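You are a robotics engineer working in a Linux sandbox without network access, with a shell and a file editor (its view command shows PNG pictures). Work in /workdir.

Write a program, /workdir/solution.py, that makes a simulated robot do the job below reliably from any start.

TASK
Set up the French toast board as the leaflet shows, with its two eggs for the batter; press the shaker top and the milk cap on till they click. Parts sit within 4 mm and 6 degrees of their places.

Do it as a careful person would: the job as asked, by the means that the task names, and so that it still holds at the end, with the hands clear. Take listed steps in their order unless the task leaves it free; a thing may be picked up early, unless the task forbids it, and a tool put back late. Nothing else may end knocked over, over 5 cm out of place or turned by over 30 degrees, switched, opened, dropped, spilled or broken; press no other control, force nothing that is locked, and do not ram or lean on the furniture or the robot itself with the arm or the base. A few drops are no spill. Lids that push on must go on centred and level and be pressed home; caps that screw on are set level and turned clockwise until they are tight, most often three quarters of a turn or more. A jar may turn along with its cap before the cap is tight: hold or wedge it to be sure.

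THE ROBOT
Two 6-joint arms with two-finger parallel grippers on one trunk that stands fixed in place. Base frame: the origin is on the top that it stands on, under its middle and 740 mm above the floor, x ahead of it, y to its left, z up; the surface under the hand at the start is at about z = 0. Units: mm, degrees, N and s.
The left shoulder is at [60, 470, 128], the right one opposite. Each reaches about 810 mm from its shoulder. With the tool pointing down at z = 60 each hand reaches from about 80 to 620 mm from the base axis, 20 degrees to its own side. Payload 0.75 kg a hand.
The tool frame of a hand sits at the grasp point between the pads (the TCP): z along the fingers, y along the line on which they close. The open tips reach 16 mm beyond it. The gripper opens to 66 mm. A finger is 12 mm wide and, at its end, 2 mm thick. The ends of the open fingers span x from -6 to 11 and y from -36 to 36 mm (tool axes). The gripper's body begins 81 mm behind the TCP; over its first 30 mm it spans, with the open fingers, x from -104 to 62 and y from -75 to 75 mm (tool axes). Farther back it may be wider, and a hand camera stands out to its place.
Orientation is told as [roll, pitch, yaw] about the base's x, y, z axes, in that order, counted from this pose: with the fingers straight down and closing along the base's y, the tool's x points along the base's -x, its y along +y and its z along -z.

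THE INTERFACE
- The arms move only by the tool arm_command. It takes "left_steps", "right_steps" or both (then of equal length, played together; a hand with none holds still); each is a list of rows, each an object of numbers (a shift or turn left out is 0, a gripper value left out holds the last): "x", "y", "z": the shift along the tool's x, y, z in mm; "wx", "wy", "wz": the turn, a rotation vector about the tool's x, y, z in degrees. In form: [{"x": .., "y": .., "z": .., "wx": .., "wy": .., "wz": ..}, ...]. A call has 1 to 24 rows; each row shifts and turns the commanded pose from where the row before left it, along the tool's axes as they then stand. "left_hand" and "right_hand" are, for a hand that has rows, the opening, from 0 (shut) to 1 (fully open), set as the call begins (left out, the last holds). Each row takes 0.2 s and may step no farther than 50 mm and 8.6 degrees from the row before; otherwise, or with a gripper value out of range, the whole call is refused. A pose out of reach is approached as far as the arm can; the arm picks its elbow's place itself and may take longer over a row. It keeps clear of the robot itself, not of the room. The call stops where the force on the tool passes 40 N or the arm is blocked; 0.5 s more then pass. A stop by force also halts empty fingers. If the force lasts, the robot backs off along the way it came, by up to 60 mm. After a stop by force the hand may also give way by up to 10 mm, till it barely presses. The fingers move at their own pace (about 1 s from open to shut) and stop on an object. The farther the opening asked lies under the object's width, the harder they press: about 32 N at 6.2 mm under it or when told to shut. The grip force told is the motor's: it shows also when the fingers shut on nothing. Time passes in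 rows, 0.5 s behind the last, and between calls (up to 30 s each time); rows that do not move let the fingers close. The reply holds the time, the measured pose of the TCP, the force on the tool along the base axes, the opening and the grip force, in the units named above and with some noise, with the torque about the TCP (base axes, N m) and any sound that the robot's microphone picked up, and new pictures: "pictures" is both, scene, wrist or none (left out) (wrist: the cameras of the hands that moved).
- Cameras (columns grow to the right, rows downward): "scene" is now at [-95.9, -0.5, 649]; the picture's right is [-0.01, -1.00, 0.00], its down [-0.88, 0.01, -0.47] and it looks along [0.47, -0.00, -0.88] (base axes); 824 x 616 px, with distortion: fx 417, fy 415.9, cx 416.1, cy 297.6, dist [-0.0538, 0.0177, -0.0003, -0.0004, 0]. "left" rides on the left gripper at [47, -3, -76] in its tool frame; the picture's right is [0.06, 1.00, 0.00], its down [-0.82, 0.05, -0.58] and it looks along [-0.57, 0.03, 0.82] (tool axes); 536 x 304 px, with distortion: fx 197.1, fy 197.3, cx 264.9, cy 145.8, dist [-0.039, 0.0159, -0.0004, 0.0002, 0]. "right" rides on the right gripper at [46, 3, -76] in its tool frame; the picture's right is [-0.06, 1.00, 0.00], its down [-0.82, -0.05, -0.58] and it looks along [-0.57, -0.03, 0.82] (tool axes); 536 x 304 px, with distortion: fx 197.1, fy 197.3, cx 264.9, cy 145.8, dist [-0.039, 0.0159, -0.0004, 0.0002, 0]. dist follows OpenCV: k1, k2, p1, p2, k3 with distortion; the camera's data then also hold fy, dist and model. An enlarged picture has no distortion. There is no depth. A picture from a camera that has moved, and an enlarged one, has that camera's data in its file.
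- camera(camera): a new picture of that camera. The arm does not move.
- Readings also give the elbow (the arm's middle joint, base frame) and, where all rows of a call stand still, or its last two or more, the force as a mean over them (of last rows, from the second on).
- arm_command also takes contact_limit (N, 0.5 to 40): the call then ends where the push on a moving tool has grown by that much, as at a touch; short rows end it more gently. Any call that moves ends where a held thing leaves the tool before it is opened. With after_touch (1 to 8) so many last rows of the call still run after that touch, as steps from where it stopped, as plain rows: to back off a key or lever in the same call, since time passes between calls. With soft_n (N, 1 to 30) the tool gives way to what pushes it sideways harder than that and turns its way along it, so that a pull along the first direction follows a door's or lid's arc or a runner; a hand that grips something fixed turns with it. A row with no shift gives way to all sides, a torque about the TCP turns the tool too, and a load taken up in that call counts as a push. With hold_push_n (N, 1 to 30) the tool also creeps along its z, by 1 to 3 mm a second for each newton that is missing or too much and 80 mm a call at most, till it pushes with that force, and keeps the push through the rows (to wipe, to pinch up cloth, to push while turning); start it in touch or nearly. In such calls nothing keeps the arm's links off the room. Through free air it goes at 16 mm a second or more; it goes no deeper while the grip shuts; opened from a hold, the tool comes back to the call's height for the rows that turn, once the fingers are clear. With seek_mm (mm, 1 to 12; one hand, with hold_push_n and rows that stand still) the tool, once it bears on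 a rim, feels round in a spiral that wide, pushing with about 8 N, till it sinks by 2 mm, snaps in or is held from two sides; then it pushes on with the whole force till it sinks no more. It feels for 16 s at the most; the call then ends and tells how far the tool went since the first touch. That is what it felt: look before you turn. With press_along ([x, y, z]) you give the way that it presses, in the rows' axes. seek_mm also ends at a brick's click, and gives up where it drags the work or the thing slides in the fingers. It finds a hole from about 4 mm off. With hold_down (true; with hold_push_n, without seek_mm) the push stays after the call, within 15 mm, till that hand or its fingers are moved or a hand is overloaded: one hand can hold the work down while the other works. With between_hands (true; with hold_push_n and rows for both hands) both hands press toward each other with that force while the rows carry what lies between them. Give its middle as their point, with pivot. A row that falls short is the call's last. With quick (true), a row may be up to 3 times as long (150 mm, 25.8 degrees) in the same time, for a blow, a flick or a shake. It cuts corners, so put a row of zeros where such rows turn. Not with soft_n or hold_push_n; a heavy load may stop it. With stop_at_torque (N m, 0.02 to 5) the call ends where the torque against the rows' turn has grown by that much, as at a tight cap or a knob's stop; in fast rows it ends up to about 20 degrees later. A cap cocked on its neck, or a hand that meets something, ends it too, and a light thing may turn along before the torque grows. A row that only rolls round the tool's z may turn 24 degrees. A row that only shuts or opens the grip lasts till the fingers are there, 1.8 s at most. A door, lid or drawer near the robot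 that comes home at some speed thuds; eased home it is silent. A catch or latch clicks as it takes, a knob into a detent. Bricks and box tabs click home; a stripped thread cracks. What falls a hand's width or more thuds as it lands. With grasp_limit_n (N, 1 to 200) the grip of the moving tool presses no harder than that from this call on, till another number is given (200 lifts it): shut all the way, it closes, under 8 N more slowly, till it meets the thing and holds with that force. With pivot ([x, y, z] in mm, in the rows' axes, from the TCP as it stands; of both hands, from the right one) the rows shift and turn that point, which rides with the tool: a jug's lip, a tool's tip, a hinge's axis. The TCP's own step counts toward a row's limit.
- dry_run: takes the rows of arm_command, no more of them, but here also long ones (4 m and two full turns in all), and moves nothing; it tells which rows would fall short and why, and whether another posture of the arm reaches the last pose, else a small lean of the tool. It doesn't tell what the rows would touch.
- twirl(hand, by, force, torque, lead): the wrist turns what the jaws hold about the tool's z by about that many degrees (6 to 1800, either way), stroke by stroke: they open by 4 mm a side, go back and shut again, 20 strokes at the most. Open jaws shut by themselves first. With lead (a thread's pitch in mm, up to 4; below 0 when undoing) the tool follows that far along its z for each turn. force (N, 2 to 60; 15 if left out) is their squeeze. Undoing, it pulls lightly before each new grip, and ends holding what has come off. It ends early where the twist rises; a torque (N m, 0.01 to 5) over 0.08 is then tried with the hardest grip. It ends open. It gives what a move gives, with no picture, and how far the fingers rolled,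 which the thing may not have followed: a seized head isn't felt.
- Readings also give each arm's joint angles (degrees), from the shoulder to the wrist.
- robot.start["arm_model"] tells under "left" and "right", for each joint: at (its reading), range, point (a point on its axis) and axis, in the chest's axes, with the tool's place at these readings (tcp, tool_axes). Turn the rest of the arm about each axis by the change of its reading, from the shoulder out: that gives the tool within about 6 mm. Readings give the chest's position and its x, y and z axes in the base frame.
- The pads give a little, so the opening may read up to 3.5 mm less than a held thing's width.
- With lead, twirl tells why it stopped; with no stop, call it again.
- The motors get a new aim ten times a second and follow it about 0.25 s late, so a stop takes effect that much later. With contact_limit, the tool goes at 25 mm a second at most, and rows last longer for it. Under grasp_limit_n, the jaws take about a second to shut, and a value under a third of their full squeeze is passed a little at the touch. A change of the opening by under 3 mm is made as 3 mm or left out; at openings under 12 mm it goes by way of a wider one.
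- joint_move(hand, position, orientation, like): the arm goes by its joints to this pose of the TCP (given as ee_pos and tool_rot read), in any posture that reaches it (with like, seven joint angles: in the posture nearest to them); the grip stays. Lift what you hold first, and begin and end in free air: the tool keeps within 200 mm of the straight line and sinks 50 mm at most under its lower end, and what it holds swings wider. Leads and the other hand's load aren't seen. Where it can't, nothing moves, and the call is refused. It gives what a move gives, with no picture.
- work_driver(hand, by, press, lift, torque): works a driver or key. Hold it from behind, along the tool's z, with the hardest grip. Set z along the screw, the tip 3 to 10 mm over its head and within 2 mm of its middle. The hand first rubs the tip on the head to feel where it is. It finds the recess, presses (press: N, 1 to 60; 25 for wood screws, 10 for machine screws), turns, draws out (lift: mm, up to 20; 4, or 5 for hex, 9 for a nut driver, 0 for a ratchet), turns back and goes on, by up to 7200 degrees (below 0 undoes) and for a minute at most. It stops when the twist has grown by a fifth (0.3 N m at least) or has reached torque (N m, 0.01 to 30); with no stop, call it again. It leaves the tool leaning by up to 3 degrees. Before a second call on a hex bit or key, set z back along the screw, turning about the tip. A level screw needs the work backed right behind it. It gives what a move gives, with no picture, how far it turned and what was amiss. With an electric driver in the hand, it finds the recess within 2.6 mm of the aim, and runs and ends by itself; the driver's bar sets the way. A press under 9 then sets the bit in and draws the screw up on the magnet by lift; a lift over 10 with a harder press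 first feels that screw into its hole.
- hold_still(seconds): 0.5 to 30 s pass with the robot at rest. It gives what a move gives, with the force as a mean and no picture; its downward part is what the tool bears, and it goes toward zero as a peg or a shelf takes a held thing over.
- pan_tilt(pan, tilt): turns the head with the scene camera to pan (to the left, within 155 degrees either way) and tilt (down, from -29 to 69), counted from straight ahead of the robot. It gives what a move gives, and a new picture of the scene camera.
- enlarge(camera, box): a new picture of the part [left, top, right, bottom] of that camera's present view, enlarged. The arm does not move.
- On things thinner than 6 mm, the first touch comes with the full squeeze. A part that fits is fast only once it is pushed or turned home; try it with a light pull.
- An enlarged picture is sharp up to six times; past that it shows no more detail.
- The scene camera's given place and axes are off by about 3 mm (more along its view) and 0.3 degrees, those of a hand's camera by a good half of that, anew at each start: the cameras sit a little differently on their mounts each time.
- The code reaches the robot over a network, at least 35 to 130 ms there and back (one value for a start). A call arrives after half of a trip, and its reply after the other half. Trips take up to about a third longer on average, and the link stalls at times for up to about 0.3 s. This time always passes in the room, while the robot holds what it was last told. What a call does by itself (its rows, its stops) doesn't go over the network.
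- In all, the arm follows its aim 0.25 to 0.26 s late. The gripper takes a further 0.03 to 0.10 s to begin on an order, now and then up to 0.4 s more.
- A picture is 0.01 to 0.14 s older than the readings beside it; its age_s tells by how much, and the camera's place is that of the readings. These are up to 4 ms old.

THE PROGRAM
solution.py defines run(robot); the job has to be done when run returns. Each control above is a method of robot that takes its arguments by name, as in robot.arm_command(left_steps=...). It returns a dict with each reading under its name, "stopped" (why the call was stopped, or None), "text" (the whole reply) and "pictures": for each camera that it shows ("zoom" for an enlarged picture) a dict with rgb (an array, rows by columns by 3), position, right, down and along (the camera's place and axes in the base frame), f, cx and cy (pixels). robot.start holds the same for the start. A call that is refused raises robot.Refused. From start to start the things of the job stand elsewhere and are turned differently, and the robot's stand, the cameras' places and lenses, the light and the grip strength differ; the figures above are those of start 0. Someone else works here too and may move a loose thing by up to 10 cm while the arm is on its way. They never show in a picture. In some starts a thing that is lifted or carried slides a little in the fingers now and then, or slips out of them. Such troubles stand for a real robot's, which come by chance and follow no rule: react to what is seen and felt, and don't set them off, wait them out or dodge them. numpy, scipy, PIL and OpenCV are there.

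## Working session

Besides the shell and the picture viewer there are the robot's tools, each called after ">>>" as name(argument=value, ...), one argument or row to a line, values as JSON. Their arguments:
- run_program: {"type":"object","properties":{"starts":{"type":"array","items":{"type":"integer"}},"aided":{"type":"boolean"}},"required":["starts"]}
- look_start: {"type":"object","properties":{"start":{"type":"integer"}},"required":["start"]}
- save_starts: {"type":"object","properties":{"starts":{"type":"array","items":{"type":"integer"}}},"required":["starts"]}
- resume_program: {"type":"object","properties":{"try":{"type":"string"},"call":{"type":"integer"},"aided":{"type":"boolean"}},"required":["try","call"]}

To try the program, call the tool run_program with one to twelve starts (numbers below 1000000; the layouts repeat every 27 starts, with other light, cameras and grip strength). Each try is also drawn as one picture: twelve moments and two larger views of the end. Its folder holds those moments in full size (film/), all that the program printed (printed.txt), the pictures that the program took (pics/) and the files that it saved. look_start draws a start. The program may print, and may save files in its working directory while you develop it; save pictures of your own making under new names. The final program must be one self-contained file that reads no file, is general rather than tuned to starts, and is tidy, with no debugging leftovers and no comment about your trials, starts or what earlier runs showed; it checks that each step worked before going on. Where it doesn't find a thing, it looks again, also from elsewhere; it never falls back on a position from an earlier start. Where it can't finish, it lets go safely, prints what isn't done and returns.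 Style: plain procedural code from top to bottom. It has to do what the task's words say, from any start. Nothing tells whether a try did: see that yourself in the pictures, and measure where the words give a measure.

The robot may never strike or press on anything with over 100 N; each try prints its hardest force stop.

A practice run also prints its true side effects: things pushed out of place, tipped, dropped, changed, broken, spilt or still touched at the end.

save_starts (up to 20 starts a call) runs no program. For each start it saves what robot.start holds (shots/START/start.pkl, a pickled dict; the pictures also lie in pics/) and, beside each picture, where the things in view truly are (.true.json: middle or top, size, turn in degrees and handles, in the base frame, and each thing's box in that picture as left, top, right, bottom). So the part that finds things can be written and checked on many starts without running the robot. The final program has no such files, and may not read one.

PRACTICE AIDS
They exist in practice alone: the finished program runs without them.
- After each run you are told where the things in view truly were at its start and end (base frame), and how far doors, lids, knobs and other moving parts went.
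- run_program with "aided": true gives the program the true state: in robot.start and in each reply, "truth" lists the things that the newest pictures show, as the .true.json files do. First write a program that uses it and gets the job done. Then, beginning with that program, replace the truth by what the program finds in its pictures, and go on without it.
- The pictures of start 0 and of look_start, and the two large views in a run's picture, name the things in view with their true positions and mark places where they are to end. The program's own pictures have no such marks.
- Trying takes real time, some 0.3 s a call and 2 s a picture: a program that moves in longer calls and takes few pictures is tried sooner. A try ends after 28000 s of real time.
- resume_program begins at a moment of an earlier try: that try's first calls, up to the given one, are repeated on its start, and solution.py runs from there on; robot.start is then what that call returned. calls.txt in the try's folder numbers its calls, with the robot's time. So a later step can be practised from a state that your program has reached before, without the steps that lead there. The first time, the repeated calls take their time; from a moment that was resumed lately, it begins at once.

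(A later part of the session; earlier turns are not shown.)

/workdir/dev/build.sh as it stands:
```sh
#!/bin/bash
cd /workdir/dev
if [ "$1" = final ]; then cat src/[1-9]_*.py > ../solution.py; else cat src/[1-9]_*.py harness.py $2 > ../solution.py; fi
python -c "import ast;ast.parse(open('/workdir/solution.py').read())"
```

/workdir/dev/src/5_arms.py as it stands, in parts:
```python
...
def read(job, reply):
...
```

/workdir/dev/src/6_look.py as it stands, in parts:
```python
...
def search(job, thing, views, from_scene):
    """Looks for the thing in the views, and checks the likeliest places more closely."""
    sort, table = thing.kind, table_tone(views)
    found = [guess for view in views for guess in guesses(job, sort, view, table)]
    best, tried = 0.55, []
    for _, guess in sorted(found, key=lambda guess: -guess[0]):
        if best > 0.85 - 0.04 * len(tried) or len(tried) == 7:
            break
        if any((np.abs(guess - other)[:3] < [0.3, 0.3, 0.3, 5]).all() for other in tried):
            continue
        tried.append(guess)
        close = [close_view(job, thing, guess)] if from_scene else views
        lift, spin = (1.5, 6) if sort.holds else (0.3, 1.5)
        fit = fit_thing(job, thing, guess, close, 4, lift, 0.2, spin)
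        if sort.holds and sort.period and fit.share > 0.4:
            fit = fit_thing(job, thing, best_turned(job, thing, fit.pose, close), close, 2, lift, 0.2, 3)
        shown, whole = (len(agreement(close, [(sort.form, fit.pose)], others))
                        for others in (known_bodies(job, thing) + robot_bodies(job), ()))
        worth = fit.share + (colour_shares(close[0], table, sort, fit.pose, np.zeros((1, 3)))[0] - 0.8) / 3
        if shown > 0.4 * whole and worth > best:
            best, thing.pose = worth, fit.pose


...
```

```bash
cd /workdir; cat dev/harness.py; cat dev/testsurvey.py
```

```text
# ---- development harness ----
import sys as _sys, time as _time, pickle as _pickle
_sys.path.insert(0, '/workdir/dev')
np.set_printoptions(linewidth=220, suppress=True, precision=2)
_D = Record(out=None, job=None, n=0, t0=_time.time(), truth=[], pic=0)
def dbg(*a): print(f"[{_D.n}]", *a, file=_D.out, flush=True)
class _Log:
    def __init__(s, robot):
        s._r = robot; s.start = robot.start; s.Refused = robot.Refused; s._f = open('log.pkl', 'wb'); s._put('start', {}, robot.start)
    def _put(s, name, kw, r):
        q = dict(r); q['pictures'] = {c: {k: v for k, v in p.items() if k != 'rgb'} for c, p in r['pictures'].items()}
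        _pickle.dump((_D.n, name, kw, q), s._f); s._f.flush()
        if r['pictures']: _D.truth = r.get('truth', []); _D.pic += 1
        if r.get('stopped'): dbg('STOPPED', r['stopped'])
        for k in r:
            if 'sound' in k or 'heard' in k or 'click' in k: dbg('SOUND', r[k], 'F', r['left_wrist_force'], r['right_wrist_force'])
    def __getattr__(s, name):
        def call(**kw):
            _D.n += 1
            r = getattr(s._r, name)(**kw); s._put(name, kw, r); return r
        return call
_TN = {'board': 'station board', 'tub': 'dipping tub', 'vanilla': 'vanilla bottle', 'cap': 'milk bottle cap', 'shaker': 'square cinnamon shaker', 'milk': 'small milk bottle', 'egg': 'white egg', 'fork': 'beating fork', 'top': 'shaker top', 'tray': 'tray'}
_MID = {'board': 36, 'tub': 38.5, 'vanilla': 44.5, 'cap': 6.2, 'shaker': 39.5, 'milk': 55, 'egg': 28, 'fork': 88, 'top': 8.2, 'tray': 6}
def _truth(thing):
    c = apply(thing.pose, [0, 0, _MID[thing.name]]); ts = [t for t in _D.truth if _TN[thing.name] in t['name'] and 'centre' in t]
    if not ts: return ''
    t = min(ts, key=lambda t: np.linalg.norm(c - t['centre']))
    return f"| e-t {(c - t['centre']).round(1)} yaw {t.get('yaw')} tilt {t.get('tilt')} z {t.get('foot_top_z')[0]}"
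def _overlay(tag, views, bodies, others):
    ims = []
    for v in views:
        im = np.clip(v.image - 25, 0, 255).astype(np.uint8)
        P, n = edge_points(v, bodies, others, 6)
        if len(P):
            uv = project(v, P); r, g = edge_offsets(v, uv, n, 2); ok = (np.abs(r) < 1.2) & (alignment(v.grain, uv, n) > 0.1)
            for (a, b), k in zip(uv, ok): cv2.circle(im, (int(a * 16), int(b * 16)), 14, (0, 255, 255) if k else (255, 0, 255), -1, cv2.LINE_AA, 4)
        ims.append(cv2.resize(im, (int(im.shape[1] * 400 / im.shape[0]), 400), interpolation=cv2.INTER_AREA if im.shape[0] > 400 else cv2.INTER_CUBIC))
    cv2.imwrite(f'o{_D.n:04d}_{tag}.jpg', np.hstack(ims)[..., ::-1], [1, 88])
def _wrap(name):
    def deco(f):
        g = globals()[name]; globals()[name] = lambda *a, **k: f(g, *a, **k)
    return deco
@_wrap('match')
def _(g, views, bodies, others, pivot, spread):
    f = _D.fit = g(views, bodies, others, pivot, spread)
    _overlay('cal' if spread.shape[1] > 6 else 'fit', views, [(s, getattr(f, 'change', np.eye(4)) @ T) for s, T in bodies], others)
    f.twist = spread @ f.amounts if f.count else None
    return f
@_wrap('fit_thing')
def _(g, job, thing, guess, views, *a, **k):
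    r = g(job, thing, guess, views, *a, **k); f = _D.fit; t = Record(name=thing.name, pose=r.pose)
    dbg('  fit', _sys._getframe(2).f_code.co_name, thing.name, len(views), f'share {r.share:.2f} n {f.count} d', None if f.twist is None else f.twist.round(1), r.pose[:3, 3].round(1), f'yaw {heading(r.pose):.1f} tilt {tilt(r.pose[:3,2]):.1f}', _truth(t))
    return r
@_wrap('hand_view')
def _(g, job, arm, *a, **k):
    v = g(job, arm, *a, **k); f = _D.fit
    dbg('  cal', arm.name, f'share {f.share:.2f} n {f.count} d', None if f.twist is None else f.twist.round(1), 'off', arm.errors[:6].round(1))
    return v
@_wrap('has_moved')
def _(g, job, thing, views):
    sc = agreement(views, [body(thing)], known_bodies(job, thing) + robot_bodies(job)); _D.hm.append(f'{thing.name[:3]} {sc.mean() if len(sc) else 0:.2f}/{len(sc)}')
    return len(sc) > 20 and sc.mean() < 0.15
@_wrap('survey')
def _(g, job):
    _D.hm = []; g(job); dbg('SURVEY', *_D.hm)
    for p in job.parts:
        if p.tried and p.pose is not None and seat_pose(p) is not None and (p is _D.part or not is_seated(p)):
            dbg('SEAT', p.name, twist_of(inverse(seat_pose(p)) @ p.pose, np.zeros(3)).round(1), is_seated(p), p.clicked)
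_D.part = None
@_wrap('plan_move')
def _(g, job, thing, origin, *a, **k):
    t = _time.time(); p = g(job, thing, origin, *a, **k); _D.part = thing
    dbg('PLAN', thing.name, None if p is None else f"{p.arm.name} gap {p.gap} tilt {tilt(-(origin @ p.grip)[:3,2]):.0f} q {joints_for(p.arm, origin @ p.grip).round()} -> {joints_for(p.arm, p.goal @ p.grip).round()}", f'{_time.time()-t:.1f}s total {_time.time()-_D.t0:.0f}s pics {_D.pic}')
    _D.goal = None if p is None else p.goal
    return p
@_wrap('follow')
def _(g, job, arm, path, *a, **k):
    r = g(job, arm, path, *a, **k); T = tool_pose(arm)
    if arm.held is None: dbg('    go', len(path), 'miss', twist_of(T @ inverse(path[-1]), path[-1][:3, 3]).round(1), f'z {T[2,3]:.1f} F', np.array(r[arm.name + '_wrist_force']))
    else: dbg('    go', len(path), 'part-goal', twist_of(T @ arm.held @ inverse(_D.goal), _D.goal[:3, 3]).round(1), 'F', np.array(r[arm.name + '_wrist_force']), 'gap', arm.gap)
    return r
@_wrap('lower')
def _(g, *a):
    h = g(*a); dbg('  LOWER', round(h, 1)); return h
@_wrap('set_fingers')
def _(g, job, arm, *a, **k):
    r = g(job, arm, *a, **k); dbg('  fingers', a, 'gap', arm.gap, 'force', r[arm.name + '_grasp_force']); return r
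def print(*a, _p=print, **k):
    _p(*a, **k)
    if 'file' not in k and _D.out: _p(f'[{_D.n}] PRINT', *a, file=_D.out, flush=True)
@_wrap('run')
def _(g, robot):
    _D.out = open('debug.txt', 'w')
    try: g(_Log(robot))
    finally: dbg('END', f'{_time.time()-_D.t0:.0f}s pics {_D.pic}')
import sys,pickle,json,glob,time,os
sys.path.insert(0,'/workdir/dev')
from parts1 import true_pose
exec(''.join(open(f).read() for f in sorted(glob.glob('/workdir/dev/src/[1-8]_*.py'))))
np.set_printoptions(linewidth=200, suppress=True, precision=1)
NAMES={'station board':'board','egg tray':'tray','milk and spice tray':'tray','dipping tub':'tub','vanilla bottle':'vanilla','milk bottle cap':'cap','square cinnamon shaker':'shaker','small milk bottle':'milk','white egg':'egg','beating fork':'fork','shaker top':'top'}
class Fake:
    def __init__(s,p): s.p=p; s.n=0
    def enlarge(s,camera,box):
        p=s.p; s.n+=1; k=min(824/(box[2]-box[0]),2.0); K=np.array([[p['f'],0,p['cx']],[0,p['fy'],p['cy']],[0,0,1]])
        K2=np.array([[p['f']*k,0,(p['cx']-box[0])*k],[0,p['f']*k,(p['cy']-box[1])*k],[0,0,1]])
        m=cv2.initUndistortRectifyMap(K,np.array(p['dist']),None,K2,(int((box[2]-box[0])*k),int((box[3]-box[1])*k)),cv2.CV_32FC1)
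        return {'pictures':{'zoom':dict(p,rgb=cv2.remap(p['rgb'],*m,cv2.INTER_CUBIC),f=K2[0,0],cx=K2[0,2],cy=K2[1,2])}}
_ft=fit_thing; last={}
def fit_thing(job,thing,*a):
    r=_ft(job,thing,*a); last.setdefault(id(thing),[]).append(r); return r
for s in eval(sys.argv[1]):
    st=pickle.load(open(f'/workdir/shots/{s}/start.pkl','rb')); tr=json.load(open(glob.glob(f'/workdir/shots/{s}/pics/*scene.true.json')[0]))['things']
    job=make_job(Fake(st['pictures']['scene'])); job.whole=st['pictures']['scene']; read(job,st); t0=time.time(); last.clear()
    if len(sys.argv)>2: job.things=job.things[:int(sys.argv[2])]
    survey(job); line=[]
    for t in job.things:
        Ts=[apply(true_pose(x),t.kind.mark) for x in tr if NAMES.get(x['name'])==t.name]
        wrong=max([r.share for r in last.get(id(t),[]) if min([np.linalg.norm(apply(r.pose,t.kind.mark)-T) for T in Ts]+[999])>25]+[0])
        if t.pose is None: line.append(f"{t.name[:3]}:NONE({max([r.share for r in last.get(id(t),[])]+[0]):.2f})"); continue
        e=min(np.linalg.norm(apply(t.pose,t.kind.mark)-T) for T in Ts) if Ts else 999
        line.append((f"{t.name[:3]}:{max(r.share for r in last[id(t)]):.2f}"+(f"/{wrong:.2f}" if wrong else '')).replace('0.','.')+(f'!!{e:.0f}' if e>12 else ''))
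    print(s,*line,job.robot.n,round(time.time()-t0),flush=True)
```

```bash
cd /workdir/dev; python - <<'E'
import re
s=open('src/6_look.py').read()
s=s.replace("best, tried = 0.55, []","best, tried = 0.55 if sort.holds or not from_scene else 0.35, []")
open('src/6_look.py','w').write(s)
E
(timeout 500 python testsurvey.py "range(0,14)" 3 > /tmp/a.txt 2>&1 &  timeout 500 python testsurvey.py "range(14,27)" 3 > /tmp/b.txt 2>&1; wait); cat /tmp/a.txt /tmp/b.txt; ./build.sh
```

```text
0 boa:.95 tra:.76/.62 tra:.68/.31 15 19
1 boa:.93 tra:.76/.57 tra:.58/.45 16 14
2 boa:.94 tra:.72/.57 tra:.65/.47 18 22
3 boa:.91 tra:.66/.47 tra:.66/.47 19 20
4 boa:.88 tra:.65/.33 tra:.62/.33 20 25
5 boa:.96 tra:.65/.34 tra:.64/.34 16 25
6 boa:.91 tra:.74/.43 tra:.56/.39 16 23
7 boa:.92/.31 tra:.66/.40 tra:.65/.37 22 25
8 boa:.96 tra:.82 tra:.61/.40 15 20
9 boa:.95 tra:.70/.39 tra:.70/.49 17 20
10 boa:.92 tra:.79/.42 tra:.65/.42 16 20
11 boa:.85/.24 tra:.63/.48 tra:.56/.53 23 20
12 boa:.92/.15 tra:.72/.44!!14 tra:.72/.36 20 23
13 boa:.94 tra:.71/.41 tra:.67/.40 19 18
14 boa:.96 tra:.77 tra:.67/.52 15 19
15 boa:.94 tra:.81/.44 tra:.67/.44 12 17
16 boa:.96 tra:.74/.41 tra:.67/.41 17 22
17 boa:.89 tra:.64/.63 tra:.63/.63!!69 19 21
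18 boa:.91 tra:.84/.45 tra:.70/.45 15 23
19 boa:.97 tra:.75/.51 tra:.66/.31 16 21
20 boa:.92 tra:.77/.61 tra:.74/.33 13 25
21 boa:.94 tra:.63/.52 tra:.63/.52 19 22
22 boa:.92 tra:.63/.38 tra:.62/.39 19 24
23 boa:.94 tra:.84 tra:.66/.52 14 21
24 boa:.89/.24 tra:.80/.46 tra:.63/.46 23 24
25 boa:.93 tra:.61/.42 tra:.60/.47 19 19
26 boa:.95 tra:.84 tra:.69/.42 13 21
```

>>> run_program(
  starts=[9],
  aided=true,
)

```text
start 9: the program ran to its end; ended at 298 s after 243 calls; force stops 0; side effects: none; picture: runs/016_start9/film.png
truly, at the start (base frame, mm): station board middle [342.0, -10.0, 36.0], turned -94.0 degrees; dipping tub middle [466.0, 332.0, 42.0], turned -95.0 degrees; dipping tub middle [447.0, -345.0, 42.0], turned -90.0 degrees; white egg middle [358.0, 387.0, 32.0], turned -95.0 degrees; white egg middle [350.0, 298.0, 32.0], turned -95.0 degrees; small milk bottle middle [329.0, -276.0, 59.0], turned -90.0 degrees; square cinnamon shaker middle [329.0, -350.0, 44.0], turned -90.0 degrees; vanilla bottle middle [328.0, -418.0, 49.0], turned -90.0 degrees; beating fork middle [275.0, 349.0, 18.0], turned 175.0 degrees; milk bottle cap middle [76.0, -302.0, 6.0], turned 109.0 degrees; shaker top middle [253.0, -262.0, 12.0], turned -129.0 degrees; french toast board leaflet middle [637.0, -6.0, 133.0], turned -89.0 degrees; milk and spice tray middle [359.0, -345.0, 6.0], turned -90.0 degrees; egg tray middle [379.0, 340.0, 8.0], turned -95.0 degrees
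truly, at the end (base frame, mm): station board middle [342.0, -10.0, 36.0], turned -94.0 degrees; dipping tub middle [395.0, 81.0, 54.0], turned -96.0 degrees; dipping tub middle [380.0, -108.0, 54.0], turned -94.0 degrees; white egg middle [360.0, 382.0, 29.0], turned -98.0 degrees; white egg middle [350.0, 298.0, 32.0], turned -95.0 degrees; small milk bottle middle [329.0, -276.0, 59.0], turned -90.0 degrees; square cinnamon shaker middle [329.0, -350.0, 44.0], turned -90.0 degrees; vanilla bottle middle [328.0, -418.0, 49.0], turned -90.0 degrees; beating fork middle [275.0, 350.0, 18.0], turned 175.0 degrees; milk bottle cap middle [76.0, -302.0, 6.0], turned 109.0 degrees; shaker top middle [253.0, -262.0, 12.0], turned -129.0 degrees; yellow napkin middle [136.0, 749.0, 24.0], its own corners [[103.0, 779.0, 1.0], [124.0, 631.0, 5.0], [165.0, 775.0, 59.0], [144.0, 873.0, -11.0]], 22% lying open; milk and spice tray middle [359.0, -345.0, 6.0], turned -90.0 degrees; egg tray middle [379.0, 340.0, 8.0], turned -95.0 degrees
Setback: the left arm was stopped: stopped in row 8 (left hand): the held thing left the tool; the commanded pose is now the measured one
Setback: the egg is not where it was
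Setback: the egg is not where it was
Setback: the egg is not where it was
Setback: the egg is not where it was
Not done: egg, egg, milk, cap, shaker, top, vanilla, fork
```

```bash
cd /workdir/runs/016_start9; grep -v "fit search" debug.txt | cut -c1-210 | tail -n 130
```

```text
[90]     go 2 part-goal [ 0.1  0.  15.5 -0.1 -0.1 -0.1] F [ 0.2 -0.1  1. ] gap 1.2
[91]     go 2 part-goal [ 0.8 -0.7 14.2 -0.2 -0.1 -0.2] F [0.1 0.1 1. ] gap 1.2
[92]     go 2 part-goal [ 0.2  0.4 12.6  0.  -0.1  0.2] F [ 0.8 -0.3  0.9] gap 1.2
[93]     go 2 part-goal [ 0.3 -1.1 11.2 -0.3 -0.1  0.2] F [ 0.2 -0.6  0.9] gap 1.2
[94]     go 2 part-goal [ 0.4  0.7  8.8  0.  -0.1  0.1] F [-0.5 -0.2 -0.1] gap 1.2
[95]     go 2 part-goal [-0.7  0.1  4.2  0.1  0.3 -0.2] F [ 0.8 -0.8  0.8] gap 1.2
[96]     go 2 part-goal [-0.6 -0.7  2.2 -0.1  0.2 -0.3] F [ 0.4 -0.5  1.2] gap 1.2
[97]     go 2 part-goal [-0.8 -1.   1.5 -0.2 -0.2  0. ] F [-1.2 -0.5  5. ] gap 1.2
[98]     go 2 part-goal [-0.6 -1.1  1.4 -0.2 -0.2 -0.1] F [-2.2 -0.1 10.4] gap 1.2
[99]     go 2 part-goal [-0.7 -1.1  1.4 -0.3 -0.3  0. ] F [-2.4 -0.8 10.2] gap 1.2
[100]     go 1 part-goal [-0.7 -1.2  1.3 -0.2 -0.1 -0.1] F [-1.9  2.4  0.8] gap 1.2
[100]   LOWER 1.2
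[101]   fingers (32,) gap 32.0 force 0.1
[102]     go 9 miss [ 1.   2.6 -8.2  0.8  0.6  0.2] z 138.2 F [ 0.8  0.2 -2.2]
[104]   cal left share 0.86 n 167 d [ 0.  -0.2 -0.6  0.1  0.1 -0. ] off [-0.7 -0.3 -0.   2.7 -0.2 -1.9]
[106]   fit measure tub 2 share 0.83 n 706 d [ 0.9  0.1 -1.2 -0.6  0.2 -1.5] [400.4  78.5  16.1] yaw 84.0 tilt 0.8 | e-t [ 5.5 -2.   0.6] yaw -96.0 tilt 0 z 16.0
[109] SURVEY boa 0.91/1621 tra 0.91/556 tra 0.57/373 tub 0.94/572 tub 0.90/488 van 0.71/222 cap 0.96/218 sha 0.86/413 mil 0.71/342 egg 0.71/100 egg 0.72/97 for 0.79/404 top 0.71/173
[109] SEAT tub [  1.5   0.1   0.1  -1.2   0.1 178.4] True False
[109] PLAN tub right gap 32 tilt 18 q [  3.  28.  83.  12.  82. -50.] -> [ 33.  27.  81.  18.  77. -19.] 0.4s total 173s pics 50
[110]   fingers (32,) gap 32.0 force 0.1
[113]   cal right share 0.79 n 197 d [-0.5 -1.8 -0.7  0.1 -0.   0. ] off [-0.1 -0.3  0.  -0.1 -0.1  0.8]
[113]   fit spot tub 1 share 0.91 n 184 d [-3.9  2.9  2.3  0.   0.   0.9] [ 450.4 -347.3    3.1] yaw 88.8 tilt 0.2 | e-t [ 3.6 -2.3 -0.4] yaw -90.0 tilt 0 z 4.0
[114]     go 2 miss [ 2.3  0.6 -3.9  0.1  0.1  0.1] z 110.5 F [4.1 0.5 1. ]
[115]     go 2 miss [-0.   0.4  0.8  0.  -0.   0.1] z 112.2 F [ 4.7 -0.2 -0.5]
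[117]   cal right share 0.84 n 204 d [ 0.1  0.   0.2  0.  -0.   0. ] off [-0.1 -0.3  0.1 -0.1 -0.2  0.8]
[117]   fit spot tub 1 share 0.92 n 192 d [-0.1  0.1 -0.  -0.   0.   0. ] [ 450.3 -347.3    3. ] yaw 88.8 tilt 0.3 | e-t [ 3.5 -2.2 -0.5] yaw -90.0 tilt 0 z 4.0
[118]     go 11 miss [ 0.5  0.7  5.6 -0.1 -1.   0. ] z 78.0 F [ 0.5 -0.9  2.5]
[120]   cal right share 0.85 n 117 d [ 0.3  0.1  0.2  0.  -0.  -0. ] off [-0.1 -0.3  0.1 -0.2 -0.1  0.8]
[120]   fit spot tub 1 share 0.84 n 192 d [ 0.1  0.1  0.4 -0.2  0.  -0.3] [ 450.3 -347.3    3.5] yaw 88.6 tilt 0.4 | e-t [ 3.5 -2.1 -0. ] yaw -90.0 tilt 0 z 4.0
[121]     go 2 miss [-1.   1.4 -0.   0.1  0.1  0.2] z 70.0 F [0.8 0.9 0.9]
[122]     go 2 miss [-1.5 -0.4 -1.4  0.1  0.5  0.1] z 68.5 F [-3.8 -0.3  0.2]
[123]     go 2 miss [ 0.2 -0.7 -0.9  0.1  0.   0.1] z 69.1 F [ 0.1 -0.2 -0.5]
[124]     go 2 miss [ 0.6 -0.7 -0.8  0.  -0.   0.1] z 69.2 F [ 1.  -0.3  0. ]
[125]     go 2 miss [-0.5 -0.5 -1.  -0.   0.2 -0.1] z 69.0 F [ 3.2 -0.1  0.1]
[126]     go 2 miss [ 0.2 -0.4 -1.5 -0.1  0.  -0.1] z 68.5 F [ 4.4 -0.5 -0.1]
[127]   fingers (0, 200) gap 1.2 force 33.8
[128]     go 4 part-goal [  66.4 -238.5   12.9   -0.2    0.7    2.5] F [-0.2  1.7 -2.4] gap 1.2
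[129]     go 16 part-goal [ 1.5 -2.5 75.9  0.2 -0.5  0.2] F [-4.6 -2.7 -1. ] gap 1.2
[131]   cal right share 0.50 n 97 d [-0.5  0.3 -0.3  0.   0.1  0. ] off [-0.2 -0.3  0.1 -0.2 -0.2  0.8]
[132]   fit check_hold tub 2 share 0.67 n 738 d [-3.7 -3.1  1.   1.7 -1.   6.6] [ 384.8 -113.9   93.2] yaw 92.4 tilt 2.5 | e-t [ 4.8 -1.3 -0.4] yaw -87.0 tilt 3 z 89.0
[132]   fit check_hold tub 2 share 0.71 n 748 d [-3.7 -3.4  1.3  1.1 -1.3  6.4] [ 384.9 -114.6   93.5] yaw 92.1 tilt 2.2 | e-t [ 4.8 -1.6 -0. ] yaw -87.0 tilt 3 z 89.0
[132]   fit check_hold tub 2 share 0.68 n 737 d [ 0.1  0.2 -0.1  0.5 -0.   0.6] [ 385.  -114.1   93.4] yaw 92.7 tilt 2.6 | e-t [ 4.9 -1.4 -0.1] yaw -87.0 tilt 3 z 89.0
[133]     go 8 part-goal [ 1.   2.1 30.5  0.2 -0.1 -0.1] F [ 1.5  0.  -0.5] gap 1.2
[134]     go 2 part-goal [-0.5  0.3 23.4 -0.   0.  -0.1] F [0.2 0.8 0.6] gap 1.2
[136]   cal right share 0.66 n 180 d [-0.1 -0.3 -0.1 -0.1  0.  -0. ] off [-0.2 -0.3  0.1 -0.2 -0.2  0.8]
[137]   fit check_hold tub 2 share 0.77 n 707 d [-0.4 -0.3 -0.2 -0.  -0.   0.2] [ 384.9 -109.1   39.1] yaw 85.6 tilt 0.0 | e-t [ 4.9 -2.1 -0.4] yaw -95.0 tilt 0 z 39.0
[138]     go 2 part-goal [ 0.4  0.7 20.4  0.1 -0.1  0.1] F [-0.6  0.   0.9] gap 1.2
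[139]     go 2 part-goal [-0.4  0.5 17.9  0.1 -0.1  0.3] F [-0.1  1.1  0.7] gap 1.2
[140]     go 2 part-goal [-0.3  0.2 15.1  0.1 -0.1  0.2] F [-0.4  0.6  0.8] gap 1.2
[141]     go 2 part-goal [-1.  -0.6 10.6 -0.3  0.4  0.1] F [-0.9  0.   0.4] gap 1.2
[142]     go 2 part-goal [ 0.5  0.9  7.9  0.1 -0.  -0. ] F [0.3 0.8 0.1] gap 1.2
[143]     go 2 part-goal [-0.3  0.2  5.7  0.1  0.  -0. ] F [0.8 1.4 0.9] gap 1.2
[144]     go 2 part-goal [-0.2 -0.6  2.7 -0.  -0.  -0.1] F [0.1 0.3 1. ] gap 1.2
[145]     go 2 part-goal [ 0.2 -0.3  0.2  0.1 -0.2  0.1] F [-0.2 -0.1  1.3] gap 1.2
[146]     go 2 part-goal [ 0.4 -0.3 -0.   0.1 -0.2  0.1] F [ 0.2 -1.9  7.5] gap 1.2
[147]     go 2 part-goal [ 0.7 -0.1 -0.1  0.3 -0.2 -0. ] F [ 0.5 -0.9 10.5] gap 1.2
[148]     go 1 part-goal [-0.3 -0.7  0.   0.1  0.   0.1] F [-2.  -2.2 -0.5] gap 1.2
[148]   LOWER -0.3
[149]   fingers (32,) gap 32.4 force 0.0
[150]     go 7 miss [-2.2 -1.4 -6.9 -0.6  0.8 -0.3] z 125.5 F [-0.8 -0.2 -2.3]
[152]   cal right share 0.80 n 191 d [-0.1 -0.1 -0.1 -0.   0.  -0. ] off [-0.2 -0.3  0.1 -0.2 -0.2  0.8]
[154]   fit measure tub 2 share 0.73 n 760 d [-0.9  0.2 -0.8 -0.6  0.8 -1. ] [ 384.1 -110.3   15.2] yaw 84.6 tilt 1.0 | e-t [ 4.6 -1.9 -0.3] yaw -94.0 tilt 0 z 16.0
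[157] SURVEY boa 0.91/1411 tra 0.91/556 tra 0.49/393 tub 0.94/572 tub 0.94/522 van 0.71/222 cap 0.96/218 sha 0.85/413 mil 0.69/342 egg 0.71/100 egg 0.72/97 for 0.79/404 top 0.72/173
[157] SEAT tub [  1.   -1.6  -0.8  -1.    1.2 179.1] True False
[157] PLAN egg left gap 66 tilt 0 q [ 17.   4. 125.  -3.  52.   4.] -> [ 55.  14. 107.  -3.  59.   6.] 1.2s total 224s pics 62
[158]   fingers (66,) gap 65.9 force 0.1
[161]   cal left share 1.00 n 122 d [ 0.4 -0.5  0.7 -0.1 -0.1  0.1] off [-0.7 -0.2  0.   2.6 -0.2 -1.9]
[161]   fit spot egg 1 share 1.00 n 53 d [-0.1  0.3  0.3 -0.  -0.  -0. ] [363.9 385.7   5. ] yaw 0.6 tilt 0.0 | e-t [ 5.9 -1.3  1. ] yaw -95.0 tilt 0 z 4.0
[162]     go 2 miss [ 0.5  0.8 -1.1 -0.  -0.1  0.2] z 82.9 F [ 3.1 -0.5  0.1]
[163]     go 2 miss [-0.3  0.4  1.4  0.1 -0.1 -0.1] z 82.4 F [ 1.3 -0.8  1.2]
[165]   cal left share 1.00 n 120 d [-0.1 -0.1  0.3 -0.  -0.   0. ] off [-0.7 -0.2  0.   2.5 -0.2 -1.9]
[165]   fit spot egg 1 share 1.00 n 54 d [ 0. -0. -0.  0. -0. -0.] [363.9 385.7   5. ] yaw 0.6 tilt 0.0 | e-t [ 5.9 -1.3  1. ] yaw -95.0 tilt 0 z 4.0
[166]     go 11 miss [-1.  -2.   0.3  0.1 -0.3 -0.4] z 42.3 F [1.5 0.  1.5]
[168]   cal left share 1.00 n 58 d [-0.   0.2  0.   0.  -0.   0. ] off [-0.6 -0.2  0.   2.5 -0.2 -1.9]
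[168]   fit spot egg 1 share 1.00 n 74 d [ 0.1 -0.2 -0.2  0.   0.   0. ] [364.  385.5   4.8] yaw 0.6 tilt 0.0 | e-t [ 6.  -1.5  0.8] yaw -95.0 tilt 0 z 4.0
[169]     go 2 miss [-1.4 -0.6 -0.2 -0.1  0.3 -0. ] z 38.6 F [-2.3 -0.5  1.2]
[170]     go 2 miss [ 0.3  0.4 -0.2 -0.2  0.3  0.4] z 38.6 F [-2.6 -0.5  0.6]
[171]   fingers (0, 9) gap 41.7 force 7.7
[172] STOPPED stopped in row 8 (left hand): the held thing left the tool; the commanded pose is now the measured one
[173]     go 2 part-goal [ 69.5 227.6  57.5   0.2  -0.1  34.7] F [-1.4 -0.4 -1.7] gap 16.0
[174]     go 1 part-goal [ 70.8 227.   59.    0.   -0.3  34.6] F [-0.6  0.1 -1.2] gap 0.8
[175]     go 8 part-goal [ 75.3 225.4  16.6  -0.5  -0.9  35.2] F [-1.9  2.3 17.7] gap 0.0
[176]     go 2 part-goal [ 75.3 225.3  16.5  -0.8  -0.8  34.9] F [-1.4  0.2 18.3] gap 0.0
[177]     go 2 part-goal [ 74.7 225.4  16.5  -0.6  -0.8  34.8] F [-1.1 -0.7 18.9] gap 0.0
[178]     go 2 part-goal [ 74.6 225.4  16.4  -0.5  -0.8  35.1] F [ 2.4 -1.8 22.3] gap 0.0
[179]     go 2 part-goal [ 74.4 225.4  16.4  -0.5  -0.8  35.1] F [ 1.7 -2.1 24.6] gap 0.0
[180]     go 1 part-goal [ 73.9 225.2  16.7  -0.4  -0.6  35.2] F [ 0.  -0.2 13.6] gap 0.0
[180]   LOWER 27.6
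[181]   fingers (66,) gap 65.9 force 0.0
[182]   fingers (66,) gap 65.9 force 0.1
[183]     go 7 miss [-2.  -0.1 -9.9  0.   1.  -0.5] z 107.2 F [-0.8  0.1 -2.5]
[184] PRINT Setback: the left arm was stopped: stopped in row 8 (left hand): the held thing left the tool; the commanded pose is now the measured one
[188]   fit survey egg 1 share 0.04 n 108 d [-13.6  -7.6  -0.9  -0.    0.1  -0.1] [353.4 376.2  31.8] yaw 0.6 tilt 0.6 | e-t [-6.9 -5.7 30.8] yaw -98.0 tilt 58 z -9.0
[195] SURVEY boa 0.91/1411 tra 0.91/538 tra 0.49/393 tub 0.94/572 tub 0.94/522 van 0.71/222 cap 0.96/218 sha 0.85/413 mil 0.69/342 egg 0.06/103 egg 0.74/97 for 0.79/403 top 0.71/173
[198]   cal left share 0.90 n 256 d [-0.2 -0.2 -0.3 -0.   0.1  0. ] off [-0.6 -0.2 -0.   2.5 -0.2 -1.9]
[201]   cal left share 0.95 n 335 d [-0.  -0.1 -0.   0.   0.   0.1] off [-0.6 -0.2 -0.   2.5 -0.2 -2. ]
[203] PLAN egg left gap 66 tilt 0 q [ 17.   4. 124.  -3.  52.   3.] -> [ 55.  14. 107.  -3.  59.   7.] 1.3s total 272s pics 78
[204]   fingers (66,) gap 65.9 force 0.1
[207]   cal left share 1.00 n 122 d [ 0.2  0.   0.4 -0.  -0.1 -0. ] off [-0.6 -0.1 -0.   2.5 -0.2 -2. ]
[207]   fit spot egg 1 share 0.54 n 53 d [-1.3  1.4 -0.1  0.   0.  -0. ] [364.8 384.8   3.9] yaw -0.0 tilt 0.0 | e-t [4.8 2.8 2.9] yaw -98.0 tilt 58 z -9.0
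[208]   fingers (66,) gap 65.9 force 0.0
[209]     go 7 miss [-1.2  0.2 -3.2  0.1  0.4 -0.1] z 130.1 F [-0.3  0.8 -2.1]
[210] PRINT Setback: the egg is not where it was
[213] SURVEY boa 0.91/1411 tra 0.91/556 tra 0.49/393 tub 0.94/572 tub 0.94/522 van 0.71/222 cap 0.96/218 sha 0.85/413 mil 0.69/342 egg 0.24/100 egg 0.74/97 for 0.79/403 top 0.71/173
[213] PLAN egg left gap 66 tilt 0 q [ 17.   4. 124.  -3.  52.   3.] -> [ 55.  14. 107.  -3.  59.   7.] 1.3s total 283s pics 82
[214]   fingers (66,) gap 65.9 force 0.0
[217]   cal left share 1.00 n 123 d [ 0.1 -0.1 -0.2 -0.   0.  -0. ] off [-0.6 -0.2 -0.   2.5 -0.2 -2. ]
[217]   fit spot egg 1 share 0.56 n 52 d [-1.3  1.4 -0.3  0.  -0.   0. ] [364.8 384.7   3.7] yaw 0.0 tilt 0.0 | e-t [4.8 2.7 2.7] yaw -98.0 tilt 58 z -9.0
[218]   fingers (66,) gap 65.9 force 0.0
[219]     go 7 miss [-0.4 -0.3 -2.8  0.1  0.4  0. ] z 132.1 F [ 0.2  0.  -2.4]
[220] PRINT Setback: the egg is not where it was
[223] SURVEY boa 0.91/1411 tra 0.91/556 tra 0.49/393 tub 0.94/572 tub 0.94/522 van 0.71/222 cap 0.96/218 sha 0.85/413 mil 0.69/342 egg 0.25/100 egg 0.74/97 for 0.79/403 top 0.71/173
[223] PLAN egg left gap 66 tilt 0 q [ 17.   4. 124.  -3.  52.   3.] -> [ 55.  14. 107.  -3.  59.   6.] 1.4s total 294s pics 86
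[224]   fingers (66,) gap 65.9 force 0.0
[227]   cal left share 1.00 n 121 d [ 0.   0.  -0.1 -0.  -0.  -0. ] off [-0.6 -0.2 -0.   2.5 -0.2 -2. ]
[227]   fit spot egg 1 share 0.56 n 53 d [-1.4  1.2 -0.2  0.   0.   0. ] [364.7 384.6   3.9] yaw 0.0 tilt 0.0 | e-t [4.7 2.6 2.9] yaw -98.0 tilt 58 z -9.0
[228]   fingers (66,) gap 65.9 force 0.1
[229]     go 6 miss [-1.8  0.  -3.9  0.   0.3  0. ] z 130.7 F [-0.4  0.8 -2.4]
[230] PRINT Setback: the egg is not where it was
[233] SURVEY boa 0.91/1411 tra 0.91/556 tra 0.49/393 tub 0.94/572 tub 0.94/522 van 0.71/222 cap 0.96/218 sha 0.84/413 mil 0.69/342 egg 0.25/100 egg 0.74/97 for 0.79/403 top 0.71/173
[233] PLAN egg left gap 66 tilt 0 q [ 17.   4. 124.  -3.  52.   3.] -> [ 55.  14. 107.  -3.  59.   6.] 1.3s total 306s pics 90
[234]   fingers (66,) gap 65.9 force 0.1
[237]   cal left share 1.00 n 122 d [ 0.1 -0.   0.1 -0.  -0.  -0. ] off [-0.6 -0.2 -0.   2.5 -0.2 -2. ]
[237]   fit spot egg 1 share 0.50 n 53 d [-1.3  1.  -0.3  0.   0.   0. ] [364.8 384.4   3.7] yaw -0.0 tilt 0.0 | e-t [4.8 2.4 2.7] yaw -98.0 tilt 58 z -9.0
[238]   fingers (66,) gap 65.9 force 0.1
[239]     go 6 miss [-0.9 -0.2 -3.2  0.   0.4 -0.3] z 131.4 F [ 0.3  0.  -2.3]
[240] PRINT Setback: the egg is not where it was
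[243] SURVEY boa 0.91/1411 tra 0.91/556 tra 0.49/393 tub 0.94/572 tub 0.94/522 van 0.71/222 cap 0.96/218 sha 0.85/413 mil 0.69/342 egg 0.24/100 egg 0.74/97 for 0.79/403 top 0.71/173
[243] PRINT Not done: egg, egg, milk, cap, shaker, top, vanilla, fork
[243] END 315s pics 94
```

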